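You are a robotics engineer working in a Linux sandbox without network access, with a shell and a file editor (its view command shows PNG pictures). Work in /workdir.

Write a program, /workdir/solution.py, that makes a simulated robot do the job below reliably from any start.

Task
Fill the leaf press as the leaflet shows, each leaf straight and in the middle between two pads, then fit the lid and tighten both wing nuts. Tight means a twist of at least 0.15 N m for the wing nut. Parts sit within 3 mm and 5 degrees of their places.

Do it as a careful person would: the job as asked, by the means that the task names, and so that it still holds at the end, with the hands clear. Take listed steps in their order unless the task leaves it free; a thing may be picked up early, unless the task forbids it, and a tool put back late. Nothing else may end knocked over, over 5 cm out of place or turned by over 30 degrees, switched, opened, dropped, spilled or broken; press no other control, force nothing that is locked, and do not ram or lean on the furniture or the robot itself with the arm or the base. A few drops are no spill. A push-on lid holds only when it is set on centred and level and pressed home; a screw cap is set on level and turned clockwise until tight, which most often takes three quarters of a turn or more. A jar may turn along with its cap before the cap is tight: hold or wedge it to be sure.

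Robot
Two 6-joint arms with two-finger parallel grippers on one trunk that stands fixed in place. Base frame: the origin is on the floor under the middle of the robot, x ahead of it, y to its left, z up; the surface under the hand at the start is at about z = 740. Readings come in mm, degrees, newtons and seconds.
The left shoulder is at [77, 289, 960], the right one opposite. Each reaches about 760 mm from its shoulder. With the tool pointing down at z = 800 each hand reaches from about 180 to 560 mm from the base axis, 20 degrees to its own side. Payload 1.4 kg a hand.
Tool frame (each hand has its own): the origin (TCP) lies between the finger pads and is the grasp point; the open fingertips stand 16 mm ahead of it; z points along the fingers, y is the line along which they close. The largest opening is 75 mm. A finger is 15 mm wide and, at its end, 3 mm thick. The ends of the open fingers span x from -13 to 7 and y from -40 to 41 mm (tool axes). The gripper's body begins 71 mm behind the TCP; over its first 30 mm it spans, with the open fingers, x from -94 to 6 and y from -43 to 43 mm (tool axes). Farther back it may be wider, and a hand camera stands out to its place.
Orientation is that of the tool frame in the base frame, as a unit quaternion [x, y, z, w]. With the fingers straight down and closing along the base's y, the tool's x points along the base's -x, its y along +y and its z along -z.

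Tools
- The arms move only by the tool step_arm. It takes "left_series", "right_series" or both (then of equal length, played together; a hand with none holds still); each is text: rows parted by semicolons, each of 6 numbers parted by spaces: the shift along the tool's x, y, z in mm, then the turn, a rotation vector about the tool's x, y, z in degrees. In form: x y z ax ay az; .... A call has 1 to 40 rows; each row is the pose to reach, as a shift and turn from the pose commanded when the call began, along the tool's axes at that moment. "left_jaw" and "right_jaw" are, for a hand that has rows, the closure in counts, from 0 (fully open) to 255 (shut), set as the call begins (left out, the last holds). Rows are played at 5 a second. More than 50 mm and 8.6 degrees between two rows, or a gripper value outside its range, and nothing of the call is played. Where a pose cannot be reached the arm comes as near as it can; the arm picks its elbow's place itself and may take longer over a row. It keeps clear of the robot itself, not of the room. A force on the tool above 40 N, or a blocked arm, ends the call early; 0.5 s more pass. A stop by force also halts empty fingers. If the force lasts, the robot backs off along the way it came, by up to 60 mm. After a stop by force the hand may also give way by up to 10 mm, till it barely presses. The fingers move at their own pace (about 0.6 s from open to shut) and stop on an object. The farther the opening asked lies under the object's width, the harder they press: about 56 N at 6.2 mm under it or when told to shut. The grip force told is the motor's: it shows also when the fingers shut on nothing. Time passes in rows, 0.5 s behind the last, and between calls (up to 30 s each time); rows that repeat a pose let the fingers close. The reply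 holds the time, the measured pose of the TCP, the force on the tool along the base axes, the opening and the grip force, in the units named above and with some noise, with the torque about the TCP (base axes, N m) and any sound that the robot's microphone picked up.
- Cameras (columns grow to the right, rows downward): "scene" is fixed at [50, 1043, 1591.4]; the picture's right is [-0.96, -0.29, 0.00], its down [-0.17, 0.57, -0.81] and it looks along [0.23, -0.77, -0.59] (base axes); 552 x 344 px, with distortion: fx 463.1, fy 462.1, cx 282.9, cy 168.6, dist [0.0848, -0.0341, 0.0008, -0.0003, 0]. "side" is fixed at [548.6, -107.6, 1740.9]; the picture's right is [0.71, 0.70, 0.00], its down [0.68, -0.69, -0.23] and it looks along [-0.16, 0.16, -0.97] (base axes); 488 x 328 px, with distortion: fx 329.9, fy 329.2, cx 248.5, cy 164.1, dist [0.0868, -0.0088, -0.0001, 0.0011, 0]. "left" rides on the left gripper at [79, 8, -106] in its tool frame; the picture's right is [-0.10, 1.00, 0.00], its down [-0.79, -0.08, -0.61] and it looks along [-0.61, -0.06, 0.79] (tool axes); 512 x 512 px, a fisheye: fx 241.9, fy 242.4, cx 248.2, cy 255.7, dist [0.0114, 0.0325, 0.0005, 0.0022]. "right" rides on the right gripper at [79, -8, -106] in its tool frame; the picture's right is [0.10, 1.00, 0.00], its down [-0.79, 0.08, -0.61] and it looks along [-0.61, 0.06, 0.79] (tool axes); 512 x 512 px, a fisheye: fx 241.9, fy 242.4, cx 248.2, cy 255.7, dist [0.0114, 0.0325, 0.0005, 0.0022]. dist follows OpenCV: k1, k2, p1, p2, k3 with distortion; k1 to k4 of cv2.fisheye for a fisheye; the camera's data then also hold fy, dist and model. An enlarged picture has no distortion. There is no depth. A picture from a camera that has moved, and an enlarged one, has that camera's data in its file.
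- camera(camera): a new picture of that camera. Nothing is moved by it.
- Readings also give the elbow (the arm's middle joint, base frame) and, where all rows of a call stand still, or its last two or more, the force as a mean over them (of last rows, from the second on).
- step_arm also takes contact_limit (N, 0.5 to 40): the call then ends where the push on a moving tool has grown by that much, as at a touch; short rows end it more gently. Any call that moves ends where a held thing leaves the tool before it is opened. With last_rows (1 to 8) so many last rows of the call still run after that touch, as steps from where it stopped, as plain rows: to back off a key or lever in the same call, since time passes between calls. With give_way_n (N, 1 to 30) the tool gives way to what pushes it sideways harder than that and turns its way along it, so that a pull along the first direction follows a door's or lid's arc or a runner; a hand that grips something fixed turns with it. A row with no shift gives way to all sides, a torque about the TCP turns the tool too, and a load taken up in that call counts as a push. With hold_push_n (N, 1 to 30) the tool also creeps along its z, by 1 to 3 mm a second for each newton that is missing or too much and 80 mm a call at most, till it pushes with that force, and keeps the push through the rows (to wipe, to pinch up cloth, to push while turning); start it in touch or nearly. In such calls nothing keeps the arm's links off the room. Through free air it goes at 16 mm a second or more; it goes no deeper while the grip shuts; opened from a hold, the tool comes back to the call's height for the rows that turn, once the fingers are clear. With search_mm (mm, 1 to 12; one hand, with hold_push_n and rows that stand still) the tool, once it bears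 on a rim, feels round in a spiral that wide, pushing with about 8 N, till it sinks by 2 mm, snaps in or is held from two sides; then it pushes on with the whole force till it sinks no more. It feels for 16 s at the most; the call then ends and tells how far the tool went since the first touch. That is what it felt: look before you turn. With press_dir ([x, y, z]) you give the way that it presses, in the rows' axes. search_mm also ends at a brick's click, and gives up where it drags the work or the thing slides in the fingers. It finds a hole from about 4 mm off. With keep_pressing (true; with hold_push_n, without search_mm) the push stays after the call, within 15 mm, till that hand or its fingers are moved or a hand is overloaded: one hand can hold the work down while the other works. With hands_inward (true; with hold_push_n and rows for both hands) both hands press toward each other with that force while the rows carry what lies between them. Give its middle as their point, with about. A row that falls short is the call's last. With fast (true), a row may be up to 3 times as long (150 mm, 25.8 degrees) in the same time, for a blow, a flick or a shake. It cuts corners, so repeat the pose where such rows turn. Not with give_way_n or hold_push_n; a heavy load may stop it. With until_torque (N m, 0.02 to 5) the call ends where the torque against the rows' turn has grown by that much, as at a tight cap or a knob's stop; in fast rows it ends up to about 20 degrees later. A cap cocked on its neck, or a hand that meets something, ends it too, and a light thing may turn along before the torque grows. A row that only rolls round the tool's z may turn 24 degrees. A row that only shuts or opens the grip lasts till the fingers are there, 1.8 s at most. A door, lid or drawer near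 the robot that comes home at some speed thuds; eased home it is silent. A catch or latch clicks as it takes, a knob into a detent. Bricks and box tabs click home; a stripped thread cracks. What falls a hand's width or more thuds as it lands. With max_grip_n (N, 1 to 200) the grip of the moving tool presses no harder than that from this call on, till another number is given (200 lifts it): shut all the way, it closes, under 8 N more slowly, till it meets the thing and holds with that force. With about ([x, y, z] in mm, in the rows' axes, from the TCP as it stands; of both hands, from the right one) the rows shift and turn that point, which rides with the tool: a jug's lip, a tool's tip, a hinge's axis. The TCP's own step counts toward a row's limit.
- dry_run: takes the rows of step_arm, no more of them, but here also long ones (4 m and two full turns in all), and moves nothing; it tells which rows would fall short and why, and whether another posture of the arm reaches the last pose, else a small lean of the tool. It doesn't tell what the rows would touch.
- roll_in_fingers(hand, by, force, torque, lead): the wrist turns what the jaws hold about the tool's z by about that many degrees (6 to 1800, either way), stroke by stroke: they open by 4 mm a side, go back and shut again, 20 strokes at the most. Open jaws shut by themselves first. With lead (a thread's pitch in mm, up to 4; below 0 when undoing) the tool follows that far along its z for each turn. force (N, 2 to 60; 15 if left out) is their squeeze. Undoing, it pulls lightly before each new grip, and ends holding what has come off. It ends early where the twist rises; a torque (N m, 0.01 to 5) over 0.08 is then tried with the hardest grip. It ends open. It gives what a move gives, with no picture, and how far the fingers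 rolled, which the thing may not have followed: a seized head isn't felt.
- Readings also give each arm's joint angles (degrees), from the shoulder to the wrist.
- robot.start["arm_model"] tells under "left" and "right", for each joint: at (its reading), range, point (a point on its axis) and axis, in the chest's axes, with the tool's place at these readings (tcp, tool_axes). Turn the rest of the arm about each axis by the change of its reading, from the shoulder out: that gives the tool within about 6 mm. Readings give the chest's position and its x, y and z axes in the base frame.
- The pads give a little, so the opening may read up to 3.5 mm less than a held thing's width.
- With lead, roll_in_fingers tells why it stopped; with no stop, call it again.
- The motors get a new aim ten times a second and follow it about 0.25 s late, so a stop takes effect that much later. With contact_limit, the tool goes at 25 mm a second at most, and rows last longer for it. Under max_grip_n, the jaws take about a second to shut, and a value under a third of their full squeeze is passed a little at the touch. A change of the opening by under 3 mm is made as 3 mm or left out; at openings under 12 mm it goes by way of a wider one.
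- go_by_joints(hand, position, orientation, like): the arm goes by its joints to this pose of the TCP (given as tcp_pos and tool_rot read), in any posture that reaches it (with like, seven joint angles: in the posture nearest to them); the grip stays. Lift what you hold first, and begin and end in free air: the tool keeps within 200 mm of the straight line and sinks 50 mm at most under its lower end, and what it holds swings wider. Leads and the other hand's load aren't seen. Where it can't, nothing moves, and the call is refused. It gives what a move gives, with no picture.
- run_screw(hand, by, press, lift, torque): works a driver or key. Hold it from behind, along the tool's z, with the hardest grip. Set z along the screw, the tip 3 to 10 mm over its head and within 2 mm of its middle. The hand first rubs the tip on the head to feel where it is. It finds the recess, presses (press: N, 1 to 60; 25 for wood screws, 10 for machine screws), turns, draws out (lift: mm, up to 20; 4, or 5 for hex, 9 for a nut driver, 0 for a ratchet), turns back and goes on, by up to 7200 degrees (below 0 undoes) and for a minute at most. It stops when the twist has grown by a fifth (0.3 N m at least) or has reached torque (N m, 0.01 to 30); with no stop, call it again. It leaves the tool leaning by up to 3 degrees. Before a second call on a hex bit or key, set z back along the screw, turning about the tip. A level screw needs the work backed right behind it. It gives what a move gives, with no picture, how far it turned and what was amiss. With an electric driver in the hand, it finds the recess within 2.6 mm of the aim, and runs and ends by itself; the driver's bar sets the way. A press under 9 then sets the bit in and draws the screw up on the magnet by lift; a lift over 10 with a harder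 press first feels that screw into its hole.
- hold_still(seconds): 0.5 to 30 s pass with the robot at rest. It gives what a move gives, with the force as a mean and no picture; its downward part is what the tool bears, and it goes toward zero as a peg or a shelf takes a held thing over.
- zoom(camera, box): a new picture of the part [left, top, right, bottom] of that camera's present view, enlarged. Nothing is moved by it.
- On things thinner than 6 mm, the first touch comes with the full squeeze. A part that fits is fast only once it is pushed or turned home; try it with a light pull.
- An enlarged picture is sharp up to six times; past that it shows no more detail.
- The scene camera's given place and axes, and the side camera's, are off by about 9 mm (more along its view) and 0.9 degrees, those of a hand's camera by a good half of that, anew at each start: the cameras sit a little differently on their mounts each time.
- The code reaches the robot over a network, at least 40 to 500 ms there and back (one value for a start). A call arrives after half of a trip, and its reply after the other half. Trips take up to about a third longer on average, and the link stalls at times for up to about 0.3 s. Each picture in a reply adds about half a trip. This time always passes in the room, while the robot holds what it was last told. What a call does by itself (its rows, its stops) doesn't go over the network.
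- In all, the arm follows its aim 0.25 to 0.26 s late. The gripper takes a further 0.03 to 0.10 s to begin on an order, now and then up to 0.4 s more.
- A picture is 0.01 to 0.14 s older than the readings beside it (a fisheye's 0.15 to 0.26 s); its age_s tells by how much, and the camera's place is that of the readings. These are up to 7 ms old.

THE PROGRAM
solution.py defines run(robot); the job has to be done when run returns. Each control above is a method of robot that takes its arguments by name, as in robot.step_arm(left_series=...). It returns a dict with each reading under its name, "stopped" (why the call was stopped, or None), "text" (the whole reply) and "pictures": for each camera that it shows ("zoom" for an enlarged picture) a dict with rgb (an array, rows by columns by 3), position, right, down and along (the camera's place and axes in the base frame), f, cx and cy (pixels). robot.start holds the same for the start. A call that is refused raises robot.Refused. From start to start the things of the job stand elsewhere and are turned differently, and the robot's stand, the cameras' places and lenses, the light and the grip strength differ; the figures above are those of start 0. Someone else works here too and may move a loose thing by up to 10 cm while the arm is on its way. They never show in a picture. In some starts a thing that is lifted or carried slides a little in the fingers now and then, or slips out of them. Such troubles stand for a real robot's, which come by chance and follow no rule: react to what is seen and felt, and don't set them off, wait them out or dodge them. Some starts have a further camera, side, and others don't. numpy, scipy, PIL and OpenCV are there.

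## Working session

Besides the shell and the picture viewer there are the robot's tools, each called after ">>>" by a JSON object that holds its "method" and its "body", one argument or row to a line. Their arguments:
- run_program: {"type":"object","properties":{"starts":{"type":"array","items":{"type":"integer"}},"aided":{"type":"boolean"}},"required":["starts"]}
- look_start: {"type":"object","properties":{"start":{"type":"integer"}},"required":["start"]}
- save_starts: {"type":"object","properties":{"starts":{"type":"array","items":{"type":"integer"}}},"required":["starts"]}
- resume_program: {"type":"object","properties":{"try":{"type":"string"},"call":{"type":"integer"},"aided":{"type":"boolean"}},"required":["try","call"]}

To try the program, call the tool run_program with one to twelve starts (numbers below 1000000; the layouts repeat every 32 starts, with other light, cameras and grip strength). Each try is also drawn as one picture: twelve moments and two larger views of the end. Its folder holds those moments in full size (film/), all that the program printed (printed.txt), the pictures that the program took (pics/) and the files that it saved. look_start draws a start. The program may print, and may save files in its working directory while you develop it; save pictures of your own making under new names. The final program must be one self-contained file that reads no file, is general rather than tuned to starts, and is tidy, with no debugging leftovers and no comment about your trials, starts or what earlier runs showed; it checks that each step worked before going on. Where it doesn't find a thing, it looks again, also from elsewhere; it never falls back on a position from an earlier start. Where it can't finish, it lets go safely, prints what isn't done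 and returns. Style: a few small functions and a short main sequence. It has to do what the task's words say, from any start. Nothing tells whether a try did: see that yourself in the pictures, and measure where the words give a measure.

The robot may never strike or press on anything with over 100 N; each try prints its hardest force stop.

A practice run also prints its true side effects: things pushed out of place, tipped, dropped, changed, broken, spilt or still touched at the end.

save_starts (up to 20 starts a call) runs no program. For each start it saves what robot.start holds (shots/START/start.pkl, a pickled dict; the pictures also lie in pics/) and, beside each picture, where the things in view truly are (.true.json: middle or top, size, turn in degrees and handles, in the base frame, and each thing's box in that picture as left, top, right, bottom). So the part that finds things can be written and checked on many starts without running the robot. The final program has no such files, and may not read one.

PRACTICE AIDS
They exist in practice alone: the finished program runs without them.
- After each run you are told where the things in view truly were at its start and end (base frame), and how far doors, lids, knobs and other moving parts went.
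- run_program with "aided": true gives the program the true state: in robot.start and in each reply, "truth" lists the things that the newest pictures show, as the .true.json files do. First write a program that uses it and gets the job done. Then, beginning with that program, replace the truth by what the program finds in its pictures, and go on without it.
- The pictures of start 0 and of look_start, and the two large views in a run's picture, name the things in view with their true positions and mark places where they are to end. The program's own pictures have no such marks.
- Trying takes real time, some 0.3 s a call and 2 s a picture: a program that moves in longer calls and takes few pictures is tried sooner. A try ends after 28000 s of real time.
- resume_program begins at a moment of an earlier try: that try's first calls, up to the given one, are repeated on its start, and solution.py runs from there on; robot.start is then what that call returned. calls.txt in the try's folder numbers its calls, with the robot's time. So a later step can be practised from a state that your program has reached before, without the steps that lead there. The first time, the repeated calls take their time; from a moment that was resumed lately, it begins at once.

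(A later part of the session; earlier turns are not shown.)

```bash
cd /workdir && ls && wc -l src/*.py
```

```text
dev
pics
runs
shots
solution.py
src
start0
view
   96 src/a_geometry.py
  140 src/b_shapes.py
  329 src/c_vision.py
  385 src/d_arm.py
  190 src/e_cell.py
  304 src/f_layers.py
  325 src/g_nuts.py
   29 src/z_main.py
 1798 total
```

```bash
cd /workdir && cat src/a_geometry.py src/b_shapes.py src/c_vision.py
```

```text
"""Fills a leaf press with pads and leaves, fits the lid and tightens both wing nuts.

Lengths are in mm and angles in degrees unless a name says otherwise. Poses are 4 x 4 matrices.
The arms' readings are only roughly true, so every grasp and every placing is measured with the
hand's camera, by fitting the known outline of the part to an enlarged picture.
"""
from itertools import product

import cv2
import numpy as np
from numpy.linalg import inv, norm
from scipy.spatial.transform import Rotation

TABLE = 740.0
UP = np.array([0.0, 0.0, 1.0])


class Trouble(Exception):
    """A step did not work out."""


# ---------------------------------------------------------------- geometry

def shift(x=0.0, y=0.0, z=0.0):
    T = np.eye(4)
    T[:3, 3] = x, y, z
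    return T


def turn(x=0.0, y=0.0, z=0.0):
    """A turn given as a rotation vector."""
    T = np.eye(4)
    T[:3, :3] = cv2.Rodrigues(np.radians([x, y, z]))[0]
    return T


def from_six(v):
    return shift(*v[:3]) @ turn(*v[3:])


def to_six(T):
    return np.r_[T[:3, 3], np.degrees(cv2.Rodrigues(T[:3, :3])[0][:, 0])]


def frame(origin, axes):
    T = shift(*origin)
    T[:3, :3] = Rotation.from_matrix(np.array(axes).T).as_matrix()
    return T


def carry(T, points):
    return np.asarray(points, float) @ T[:3, :3].T + T[:3, 3]


def level(x, y, z, yaw):
    return shift(x, y, z) @ turn(z=yaw)


def yaw_of(T):
    return np.degrees(np.arctan2(T[1, 0], T[0, 0]))


def tilt_of(T):
    return np.degrees(np.arccos(np.clip(T[2, 2], -1, 1)))


def wrap(angle, period=360):
    return (angle + period / 2) % period - period / 2


def apart(A, B):
    """Level distance between two poses."""
    return norm(A[:2, 3] - B[:2, 3])


def between(A, B, share):
    v = to_six(inv(A) @ B)
    return A @ from_six(v * share)


def box(x, y, low, high):
    return np.array([[i * x, j * y, z] for i in (-1, 1) for j in (-1, 1) for z in (low, high)], float)


def circle(x, radius, z, count=20):
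    a = np.linspace(0, 2 * np.pi, count, endpoint=False)
    return np.c_[x + radius * np.cos(a), radius * np.sin(a), np.full(count, z)]


def cylinder(x, radius, low, high):
    return np.r_[circle(x, radius, low), circle(x, radius, high)]


def rectangle(x, y, z):
    return np.array([[x, y, z], [-x, y, z], [-x, -y, z], [x, -y, z]], float)

# ---------------------------------------------------------------- what the parts look like

HALF_LENGTH, HALF_WIDTH = 80.0, 28.0
BOLT_X, BOLT_RADIUS, BOLT_TOP, CHAMFER, HOLE_RADIUS = 66.0, 3.0, 56.2, 0.6, 4.0
BOARD, PAD, LEAF, REST, FEET = 12.0, 4.5, 2.0, 12.0, 2.0
FULL = 2 * BOARD + 4 * PAD + 3 * LEAF
HUB_RADIUS, HUB_HEIGHT, WING_HALF = 7.5, 8.5, 1.4
WING = [(5.9, 2.2), (17.4, 7.8), (18.3, 9.2), (19.5, 17.2), (17.5, 20.1), (11.3, 20.1), (5.2, 8.1)]
NUT_ON_SIDE = 116.0
TIP = 16.0
BLADES = {
    "red": [0.9, 3.0, 4.3, 5.8, 8.2, 11.2, 13.2, 13.1, 12.2, 12.9, 15.9, 19.0,
            19.3, 16.8, 14.3, 14.4, 16.2, 17.0, 14.8, 11.0, 8.1, 6.7, 4.9, 0.8],
    "yellow": [1.3, 5.3, 8.2, 10.7, 12.8, 14.7, 16.1, 17.4, 18.4, 19.0, 19.5, 19.6,
               19.5, 19.2, 18.5, 17.6, 16.5, 15.1, 13.5, 11.7, 9.6, 7.3, 4.6, 0.7],
    "green": [1.3, 7.8, 11.1, 13.7, 15.6, 17.0, 18.1, 18.8, 19.2, 19.4, 19.3, 18.9,
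              18.4, 17.7, 16.8, 15.8, 14.5, 13.1, 11.6, 9.9, 8.1, 6.1, 3.9, 0.6],
}
"""Half widths of each leaf from stem to tip, at the stations below."""
STATIONS = np.linspace(-42, 50, 24)

INKS = {
    "wood": lambda r, g, b: r - 0.8 * g,
    "pad": lambda r, g, b: 0.6 * b,
    "red": lambda r, g, b: 0.6 * (r - g),
    "yellow": lambda r, g, b: 0.6 * (g - b),
    "green": lambda r, g, b: 0.6 * (g - b),
    "brass": lambda r, g, b: 120 * np.clip((r - b) / (np.maximum(r, g) + 20), 0.05, 0.62),
}
"""For each material, a mix of the colour channels that drops where its outline is left."""


def colour_mask(material, rgb):
    """Which pixels have the material's colour."""
    r, g, b = np.moveaxis(rgb, -1, 0)
    value = np.maximum(rgb.max(-1), 1)
    red, yellow = (r - g) / value, (g - b) / value
    if material == "table":
        return (red < -0.035) & (yellow > 0.03) & (yellow < 0.33)
    if material == "wood":
        return (red > 0.005) & (red < 0.33) & (yellow > 0.075) & (yellow < 0.4) & (value > 105)
    if material == "pad":
        return (abs(red) < 0.07) & (yellow < 0.1) & (red + yellow < 0.13) & (yellow > -0.12) & (value > 135)
    if material == "red":
        return (red > 0.36) & (yellow < 0.36 * red) & (value > 90)
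    if material == "yellow":
        return (red > 0.0) & (red < 0.33) & (yellow > 0.36) & (value > 120)
    if material == "green":
        return (red < -0.1) & (yellow > 0.34) & (value > 70)
    return (red > -0.08) & (red < 0.45) & (red + yellow > 0.36) & (yellow > 0.24) & (value > 20)


class Shape:
    """A part's outline in its own frame, whose origin is in the middle of its underside.

    solids are convex pieces that merge into one silhouette, loops are flat outlines, holes are
    rims with the material outside, and posts are bare steel that stands in front of the rest.
    """

    def __init__(self, material, solids=(), loops=(), holes=(), posts=()):
        self.material, self.solids, self.loops, self.holes, self.posts = material, solids, loops, holes, posts
        self.points = np.vstack([*solids, *loops, *posts])
        self.spacing = np.clip(max(norm(np.ptp(piece, axis=0)) for piece in [*solids, *loops, *posts]) / 70, 0.6, 2.5)


def bolts(height):
    """What stands out of a press that is filled to this height."""
    return [np.r_[cylinder(x, BOLT_RADIUS, height, BOLT_TOP - CHAMFER), circle(x, BOLT_RADIUS - CHAMFER, BOLT_TOP)]
            for x in (-BOLT_X, BOLT_X)]


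def top_shape(height):
    """The top board or pad of a press that is filled to this height. Only the base is one with the bolts."""
    if BOARD < height < FULL - 1:
        return Shape("pad", loops=[rectangle(HALF_LENGTH, HALF_WIDTH, height)])
    board = box(HALF_LENGTH, HALF_WIDTH, height - BOARD, height)
    return Shape("wood", solids=[board], posts=bolts(height) if height == BOARD else ())


def rims(z):
    return [circle(x, HOLE_RADIUS, z) for x in (-BOLT_X, BOLT_X)]


def leaf_shape(colour):
    edge = np.c_[np.r_[-50, STATIONS], np.r_[0.7, BLADES[colour]], np.full(len(STATIONS) + 1, LEAF)]
    return Shape(colour, loops=[np.r_[edge, edge[::-1] * [1, -1, 1]]])


def nut_shape(T=np.eye(4)):
    wing = np.array([[x, y, z] for x, z in WING for y in (-WING_HALF, WING_HALF)])
    pieces = cylinder(0, HUB_RADIUS, 0, HUB_HEIGHT), wing, wing * [-1, 1, 1]
    return Shape("brass", solids=[carry(T, piece) for piece in pieces])


def finger_outline(width, sign):
    """The end of one finger as the hand's camera sees it, in the tool frame."""
    edge = [(-17, 0, 0.5), (-5.5, 0, 15.8), (5, 0, 15.8), (6, 1.6, 16), (6, 3, 14.2), (6, 5, 2.5), (6, 7.3, -10)]
    return (np.array(edge) + [0, width / 2, 0]) * [1, sign, 1]


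def finger_solid(width, sign):
    corners = [(-5.5, 0, 16), (6, 0, 16), (6, 3, 15), (-5.5, 3, 16),
               (6, 0, -71), (6, 34, -71), (-94, 0, -71), (-94, 12, -71)]
    return (np.array(corners) + [0, width / 2, 0]) * [1, sign, 1]


def fingertips(width):
    return box(5.75, width / 2 + 1.5, TIP, TIP)


def lowest(T, points):
    return carry(T, points)[:, 2].min()


PALM = box(50, 50, -160, -71) + [-44, 0, 0]
HULL = np.array([(x, y, z) for y in (-45, -15, 15, 45) for x, z in
                 [(-60, -28), (-91, -46), (-94, -100), (-94, -150), (-94, -210), (-45, -71), (6, -71), (6, -150)]]
                + [(x, y, z) for y in (-18, 18) for x, z in [(45, -95), (89, -96), (104, -116)]], float)
"""Points on the gripper's body, wrist and camera, in the tool frame."""


class Kind:
    """One sort of flat part: how it looks, how it is held, and on which side to look for it first."""

    def __init__(self, name, shape, thickness, width, squeeze, depth, side):
        self.name, self.shape, self.thickness, self.side = name, shape, thickness, side
        self.width, self.squeeze, self.depth = width, squeeze, depth
        self.is_leaf = shape.material in BLADES
        self.corners = shape.loops[0] if self.is_leaf else rectangle(HALF_LENGTH, HALF_WIDTH, 0)


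BASE = Kind("press base", top_shape(BOARD), BOARD, 56, squeeze=30, depth=0.5, side=0)
LID = Kind("lid", Shape("wood", solids=[box(HALF_LENGTH, HALF_WIDTH, 0, BOARD)], holes=rims(BOARD)),
           BOARD, 56, squeeze=30, depth=2, side=-1)
BLOTTER = Kind("pad", Shape("pad", loops=[rectangle(HALF_LENGTH, HALF_WIDTH, PAD)], holes=rims(PAD)),
               PAD, 56, squeeze=15, depth=7, side=1)
RED, YELLOW, GREEN = (Kind(colour + " leaf", leaf_shape(colour), LEAF, 40, squeeze=6, depth=7, side=-1)
                      for colour in BLADES)
LAYERS = [BLOTTER, RED, BLOTTER, YELLOW, BLOTTER, GREEN, BLOTTER, LID]
NUT = nut_shape()
# ---------------------------------------------------------------- pictures

class View:
    """A picture together with the best known pose of the camera that took it."""

    def __init__(self, picture, camera, blockers=()):
        self.lens, self.camera = picture, camera
        self.rgb = cv2.GaussianBlur(picture["rgb"].astype(np.float32), (0, 0), 0.7)
        self.size = np.array(self.rgb.shape[1::-1])
        self.blind = self.cover(blockers, grow=3)
        if picture.get("model") == "fisheye":
            self.blind |= cv2.dilate((self.rgb.max(-1) < 8).astype(np.uint8), np.ones((5, 5)))

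    def pixels(self, points):
        X = carry(inv(self.camera), points)
        lens = self.lens
        if lens.get("model") == "fisheye":
            radius = np.hypot(X[..., 0], X[..., 1]) + 1e-9
            angle = np.minimum(np.arctan2(radius, X[..., 2]), 1.5)
            scale = angle * np.polyval([*lens["dist"][::-1], 1], angle ** 2) / radius
        else:
            scale = 1 / np.maximum(X[..., 2], 5)
        return X[..., :2] * scale[..., None] * [lens["f"], lens.get("fy", lens["f"])] + [lens["cx"], lens["cy"]]

    def ground(self, uv, z):
        """The point at this height that a pixel of an enlarged picture shows."""
        ray = self.camera[:3, :3] @ np.r_[(uv - [self.lens["cx"], self.lens["cy"]]) / self.lens["f"], 1]
        return self.camera[:3, 3] + ray * (z - self.camera[2, 3]) / ray[2]

    def ring(self, points):
        """Those corners of a convex piece that make up its silhouette, in order."""
        X = carry(inv(self.camera), points)
        flat = X[:, :2] / np.maximum(X[:, 2:], 5)
        return cv2.convexHull(flat.astype(np.float32), returnPoints=False)[:, 0]

    def cover(self, pieces, grow=0):
        """The pixels that these convex pieces cover."""
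        mask = np.zeros(self.rgb.shape[:2], np.uint8)
        for piece in pieces:
            outline = self.pixels(along_ring(piece[self.ring(piece)], 4)[0])
            cv2.fillPoly(mask, [np.round(np.clip(outline, -9999, 9999)).astype(np.int32)], 1)
        return cv2.dilate(mask, np.ones((2 * grow + 1, 2 * grow + 1))) if grow else mask

    def within(self, uv, margin=2):
        return np.all((uv >= margin) & (uv <= self.size - 1 - margin), axis=-1)

    def sees(self, uv):
        return self.within(uv) & (sample(self.blind, uv, cv2.INTER_NEAREST) == 0)

    def mm_per_pixel(self, points):
        X = carry(inv(self.camera), points)
        return (norm(X, axis=-1) if self.lens.get("model") == "fisheye" else X[..., 2]) / self.lens["f"]


def sample(image, uv, mode=cv2.INTER_LINEAR):
    grid = np.atleast_3d(uv if uv.ndim == 3 else uv[None]).astype(np.float32)
    values = cv2.remap(image, grid, None, mode, borderMode=cv2.BORDER_REPLICATE)
    return values if uv.ndim == 3 else values[0]


def along_ring(corners, spacing, closed=True):
    """Evenly spaced points on a polygon, and its direction at each."""
    corners = np.r_[corners, corners[:1]] if closed else corners
    steps = np.diff(corners, axis=0)
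    lengths = norm(steps, axis=1) + 1e-9
    ends = np.cumsum(lengths)
    count = max(12, int(ends[-1] / spacing))
    at = (np.arange(count) + 0.5) * ends[-1] / count
    side = np.searchsorted(ends, at)
    direction = steps[side] / lengths[side, None]
    return corners[side + 1] - direction * (ends[side] - at)[:, None], direction


def outline(view, shape, T):
    """Points on the shape's visible outline: place on the part, pixel, outward normal and kind."""
    posts = view.cover([carry(T, post) for post in shape.posts], grow=2)
    solids = view.cover([carry(T, solid) for solid in shape.solids])
    found = []
    for kind, pieces in (("solid", shape.solids), ("loop", shape.loops), ("hole", shape.holes), ("post", shape.posts)):
        for piece in pieces:
            corners = piece[view.ring(carry(T, piece))] if kind in ("solid", "post") else piece
            points, direction = along_ring(corners, shape.spacing, closed=shape.material != "finger")
            uv = view.pixels(carry(T, points))
            tangent = view.pixels(carry(T, points + 0.1 * direction)) - uv
            area = cv2.contourArea(uv.astype(np.float32), oriented=True) * (-1 if kind == "hole" else 1)
            normal = np.sign(area) * tangent[:, ::-1] * [1, -1] / (norm(tangent, axis=1)[:, None] + 1e-9)
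            keep = view.sees(uv)
            if kind != "post":
                keep &= sample(posts, uv, cv2.INTER_NEAREST) == 0
            if kind == "solid":
                keep &= sample(solids, uv + 2.5 * normal, cv2.INTER_NEAREST) == 0
            found.append((points[keep], uv[keep], normal[keep], np.full(keep.sum(), kind)))
    return [np.concatenate(column) for column in zip(*found)]


def find_edges(view, ink, uv, normal, posts, reach):
    """How far along each normal the outline really lies, in pixels, and whether it shows at all.

    Without an ink any change of colour counts. Bare steel begins where the colour behind it first ends.
    """
    steps = np.arange(-np.ceil(reach) - 1.5, np.ceil(reach) + 1.6, 0.5)
    grid = uv[:, None] + steps[None, :, None] * normal[:, None]
    tint = sample(view.rgb, grid) @ np.array([[1.5, -1.5, 0], [0, 1, -1], [0.12, 0.12, 0.12]]).T
    if ink is None:
        drop = norm(tint[:, :-4] - tint[:, 4:], axis=2)
    else:
        profile = sample(ink, grid)
        change = np.minimum(norm(tint - tint[:, -1:], axis=2), 40)
        profile[posts] = np.maximum.accumulate(change[:, ::-1], axis=1)[posts, ::-1]
        drop = profile[:, :-4] - profile[:, 4:]
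    steps = steps[2:-2]
    best = np.clip(np.argmax(drop * np.exp(-0.4 * (steps / reach) ** 2), axis=1), 1, len(steps) - 2)
    before, peak, after = (drop[np.arange(len(best)), best + i] for i in (-1, 0, 1))
    offset = steps[best] + np.clip(0.25 * (before - after) / np.minimum(before - 2 * peak + after, -1e-3), -0.5, 0.5)
    return offset, (peak > 6) & (peak >= np.maximum(before, after) - 1)


class Fit:
    """A part's fitted pose, the share of its visible outline that matched, and that share by kind."""

    def __init__(self, pose, matched=(), kinds=(), firmness=None, roughness=1.0):
        self.pose, self.matched, self.kinds = pose, np.asarray(matched, bool), np.asarray(kinds)
        self.firmness, self.roughness = firmness, roughness
        self.score = self.matched.sum() / max(len(self.matched), 40)

    def share(self, kind):
        chosen = self.matched[self.kinds == kind] if len(self.kinds) else self.matched
        return chosen.sum() / max(len(chosen), 8)


def fit(view, shape, guess, spread, reach=6.0):
    """Moves the shape from the guess until its outline lies on the edges in the picture.

    spread tells how far the guess may be off, along and about the part's own axes.
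    """
    ink = INKS[shape.material](*np.moveaxis(view.rgb, -1, 0)).astype(np.float32) if shape.material in INKS else None
    unshaded = np.minimum(ink, 35) if shape.material == "wood" else ink
    v, spread = np.zeros(6), np.asarray(spread, float)
    for search in np.r_[np.geomspace(max(reach, 1.0), 1.0, 6), 0.7, 0.7]:
        points, uv, normal, kinds = outline(view, shape, guess @ from_six(v))
        if len(points) < 15:
            return Fit(guess)
        scale = view.mm_per_pixel(carry(guess @ from_six(v), points))
        pixel = np.median(scale)
        edges = unshaded if search > 1.5 else ink
        offset, shows = find_edges(view, edges, uv, normal, kinds == "post", max(search / pixel, 2))
        usable = shows & ((search < 3.6) | ~np.isin(kinds, ("post", "hole")))
        target = uv + offset[:, None] * normal

        def misfit(v):
            return ((view.pixels(carry(guess @ from_six(v), points)) - target) * normal).sum(1) * scale

        noise = max(search / 5, 0.4 * pixel)
        for _ in range(4):
            error = misfit(v)
            slope = np.array([misfit(v + 0.01 * unit) - error for unit in np.eye(6)]).T / 0.01
            weight = usable / (1 + (error / noise) ** 2) / (1.5 * noise) ** 2
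            firmness = slope.T @ (slope * weight[:, None])
            v -= np.linalg.solve(firmness + np.diag(spread ** -2), slope.T @ (weight * error) + v / spread ** 2)
    error = np.where(shows, abs(misfit(v)), 9)
    return Fit(guess @ from_six(v), error < max(0.6, 1.1 * pixel), kinds, firmness, np.minimum(error, 1).mean())


def best_fit(view, shape, guesses, spread, reach=6.0, enough=0.93):
    """The best of the fits from several guesses; a good one ends the search."""
    best = Fit(guesses[0])
    for guess in guesses:
        best = max(best, fit(view, shape, guess, spread, reach), key=lambda found: found.score)
        if best.score >= enough:
            break
    return best


def fit_bolts(view, top, height):
    """The pose of the press by its bolts alone, given the pose of the top layer, which has some play on them."""
    view.blind |= view.cover([carry(top, circle(x, HOLE_RADIUS + 0.8, height)) for x in (-BOLT_X, BOLT_X)])
    guess = level(*carry(top, height * UP)[:2], TABLE + FEET, yaw_of(top))
    return fit(view, Shape("pad", posts=bolts(height)), guess, (1.5, 1.5, 1.2, 0.2, 0.2, 0.7), reach=3.5)


def nearby(T, distance, angle, roll=0.0):
    """T and some poses round it."""
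    places = [(0, 0), (1, 0), (-1, 0), (0, 1), (0, -1), (1, 1), (-1, -1), (1, -1), (-1, 1)]
    poses = [T] + [T @ level(x * distance, y * distance, 0, yaw) for x, y in places for yaw in (-angle, angle)]
    return poses + ([T @ shift(z=z) @ turn(x=x) for z in (0, -8) for x in (-roll, roll)] if roll else [])


# ---------------------------------------------------------------- the table from above

CELL = 2.0
AREA = np.stack(np.meshgrid(np.arange(110, 820, CELL), np.arange(-480, 620, CELL), indexing="ij"), axis=-1)


def from_above(view, height):
    """The picture as a map of the plane at this height over the table, and where that map is valid."""
    points = np.dstack([AREA, np.full(AREA.shape[:2], TABLE + height)])
    uv = view.pixels(points)
    sight = points - view.camera[:3, 3]
    steep = -sight[..., 2] > 0.33 * norm(sight, axis=-1)
    return sample(view.rgb, uv), view.sees(uv) & steep


def stencil(corners, yaw, radius, grow=0):
    """A flat outline, turned by yaw, as a mask on the map's cells."""
    mask = np.zeros((2 * radius + 1, 2 * radius + 1), np.uint8)
    cells = carry(turn(z=yaw), corners)[:, 1::-1] / CELL + radius
    cv2.fillPoly(mask, [np.round(cells * 16).astype(np.int32)], 1, shift=4)
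    return (cv2.dilate(mask, disc(grow / CELL)) if grow else mask).astype(np.float32)


def disc(radius):
    size = 2 * int(round(radius)) + 1
    return cv2.getStructuringElement(cv2.MORPH_ELLIPSE, (size, size))


def spot_flat(view, kind, height):
    """Rough poses of the flat parts of a kind that lie about this high over the table, best first."""
    rgb, valid = from_above(view, height + kind.thickness)
    own, table = colour_mask(kind.shape.material, rgb), colour_mask("table", rgb)
    inside = np.where(own, 1, np.where(table, -1, -0.3)).astype(np.float32) * valid
    outside = np.where(own, -1, np.where(table, 1, -0.1)).astype(np.float32) * valid
    radius = int((norm(kind.corners[:, :2], axis=1).max() + 20) / CELL)
    best, best_yaw = np.full(own.shape, -1, np.float32), np.zeros(own.shape)
    for yaw in np.arange(0, 180, 6):
        body = stencil(kind.corners, yaw, radius)
        rim = stencil(kind.corners, yaw, radius, 16) - stencil(kind.corners, yaw, radius, 6)
        filled = cv2.filter2D(inside, -1, body / body.sum(), borderType=cv2.BORDER_CONSTANT)
        clear = cv2.filter2D(outside, -1, rim / rim.sum(), borderType=cv2.BORDER_CONSTANT)
        score = np.where((filled > 0.3) & (clear > (-0.2 if kind.is_leaf else 0.15)), 0.65 * filled + 0.35 * clear, -1)
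        best_yaw[score > best] = yaw
        best = np.maximum(best, score)
    poses = []
    while len(poses) < 5 and best.max() > 0.35:
        cell = np.unravel_index(np.argmax(best), best.shape)
        poses.append(level(*AREA[cell], TABLE + height, best_yaw[cell]))
        best[covered(poses[-1], *abs(kind.corners[:, :2]).max(0) + 22)] = -1
    return poses


def spot_nuts(view, press):
    """Rough places of nuts that lie on the table."""
    view.blind |= view.cover([carry(press, box(HALF_LENGTH + 6, HALF_WIDTH, 0, BOLT_TOP + 22))], grow=2)
    rgb, valid = from_above(view, 7)
    table = colour_mask("table", rgb) | ~valid
    brass = cv2.morphologyEx((colour_mask("brass", rgb) & valid).astype(np.uint8), cv2.MORPH_CLOSE, disc(2))
    count, labels, stats, _ = cv2.connectedComponentsWithStats(brass)
    places = []
    for label in range(1, count):
        if 60 < stats[label, cv2.CC_STAT_AREA] * CELL ** 2 < 900:
            middle = AREA[labels == label].mean(0)
            distance = norm(AREA - middle, axis=-1)
            if distance[labels == label].max() < 30 and table[(distance > 24) & (distance < 36)].mean() > 0.35:
                places.append(np.r_[middle, TABLE])
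    return places


def fit_nut(view, place):
    """The nut that stands or lies near this place, which is on the surface that bears it."""
    uv = view.pixels(place + 8 * UP)
    brass = colour_mask("brass", view.rgb) & ~colour_mask("wood", view.rgb) & (view.blind == 0)
    rows, columns = np.nonzero(cv2.morphologyEx(brass.astype(np.uint8), cv2.MORPH_OPEN, disc(2)))
    for radius in (42, 26, 26):
        near = np.hypot(columns - uv[0], rows - uv[1]) * view.mm_per_pixel(place) < radius
        if near.sum() < 30:
            return Fit(shift(*place))
        uv = np.array([columns[near].mean(), rows[near].mean()])
    best = Fit(shift(*place))
    for tilt, period in ((0, 180), (NUT_ON_SIDE, 360)):
        middle = carry(turn(x=tilt), [0, 0, 9])
        resting = shift(-middle[0], -middle[1], -lowest(turn(x=tilt), NUT.points)) @ turn(x=tilt)
        x, y, _ = view.ground(uv, place[2] + middle[2] + resting[2, 3])
        guesses = [level(x, y, place[2], yaw) for yaw in range(0, period, 20)]
        found = best_fit(view, nut_shape(resting), guesses, [6, 6, 3, 1, 1, 20], reach=4, enough=0.97)
        found.pose = found.pose @ resting
        best = max(best, found, key=lambda found: found.score)
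    return best


def cells_of(points):
    index = np.round((np.asarray(points)[..., :2] - AREA[0, 0]) / CELL).astype(int)
    return tuple(np.moveaxis(np.clip(index, 0, np.array(AREA.shape[:2]) - 1), -1, 0))


def covered(T, half_length, half_width):
    """The map's cells under a level rectangle."""
    return (abs((AREA - T[:2, 3]) @ T[:2, :2]) < [half_length, half_width]).all(-1)


class Chart:
    """A map that tells where the table is bare, apart from the press."""

    def __init__(self):
        self.bare = np.zeros(AREA.shape[:2], bool)
        self.steepness = np.zeros(AREA.shape[:2])

    def update(self, view, press):
        rgb, valid = from_above(view, 10)
        points = np.dstack([AREA, np.full(valid.shape, TABLE + 10)])
        sight = view.camera[:3, 3] - points
        steepness = sight[..., 2] / norm(sight, axis=-1)
        behind_press = sample(view.cover([carry(press, box(HALF_LENGTH + 6, HALF_WIDTH + 6, 0, BOLT_TOP + 6))], grow=2),
                              view.pixels(points), cv2.INTER_NEAREST) > 0
        steepness[behind_press] = 0.1
        fresh = valid & (steepness > np.minimum(self.steepness, 0.9))
        self.bare[fresh] = (colour_mask("table", rgb) | behind_press)[fresh]
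        self.steepness[fresh] = steepness[fresh]

    def taken(self):
        return cv2.morphologyEx((~self.bare).astype(np.uint8), cv2.MORPH_OPEN, np.ones((2, 2)))

    def places(self, half_length, half_width, yaws, press=None):
        """Rows of x, y and yaw for a part of this size, with its distance to the nearest thing or table edge."""
        taken = self.taken() | (press is not None and covered(press, HALF_LENGTH, HALF_WIDTH))
        room = cv2.distanceTransform(1 - taken, cv2.DIST_L2, 5) * CELL
        body = np.array(list(product(np.linspace(-1, 1, 11) * half_length, np.linspace(-1, 1, 5) * half_width, [0])))
        middles, rows = AREA[::5, ::5].reshape(-1, 2), []
        for yaw in yaws:
            least = room[cells_of(middles[:, None] + carry(turn(z=yaw), body)[:, :2])].min(1)
            rows.append(np.c_[middles, np.full(len(middles), yaw), least][least > 11])
        return np.vstack(rows)

    def heights(self, press=None):
        """How high the hand's body has to stay over each cell. What is large and at the back may rise steeply."""
        large = cv2.morphologyEx(self.taken(), cv2.MORPH_OPEN, disc(20))
        run = np.cumprod(large[::-1], axis=0)[::-1]
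        heights = 18 * self.taken() + 1.6 * np.cumsum(run, axis=0) * CELL * (run.sum(0) * CELL < 300)
        if press is not None:
            heights[covered(press, HALF_LENGTH, HALF_WIDTH)] = BOLT_TOP + 12
        return TABLE + 3 + cv2.dilate(heights.astype(np.float32), disc(6))
```

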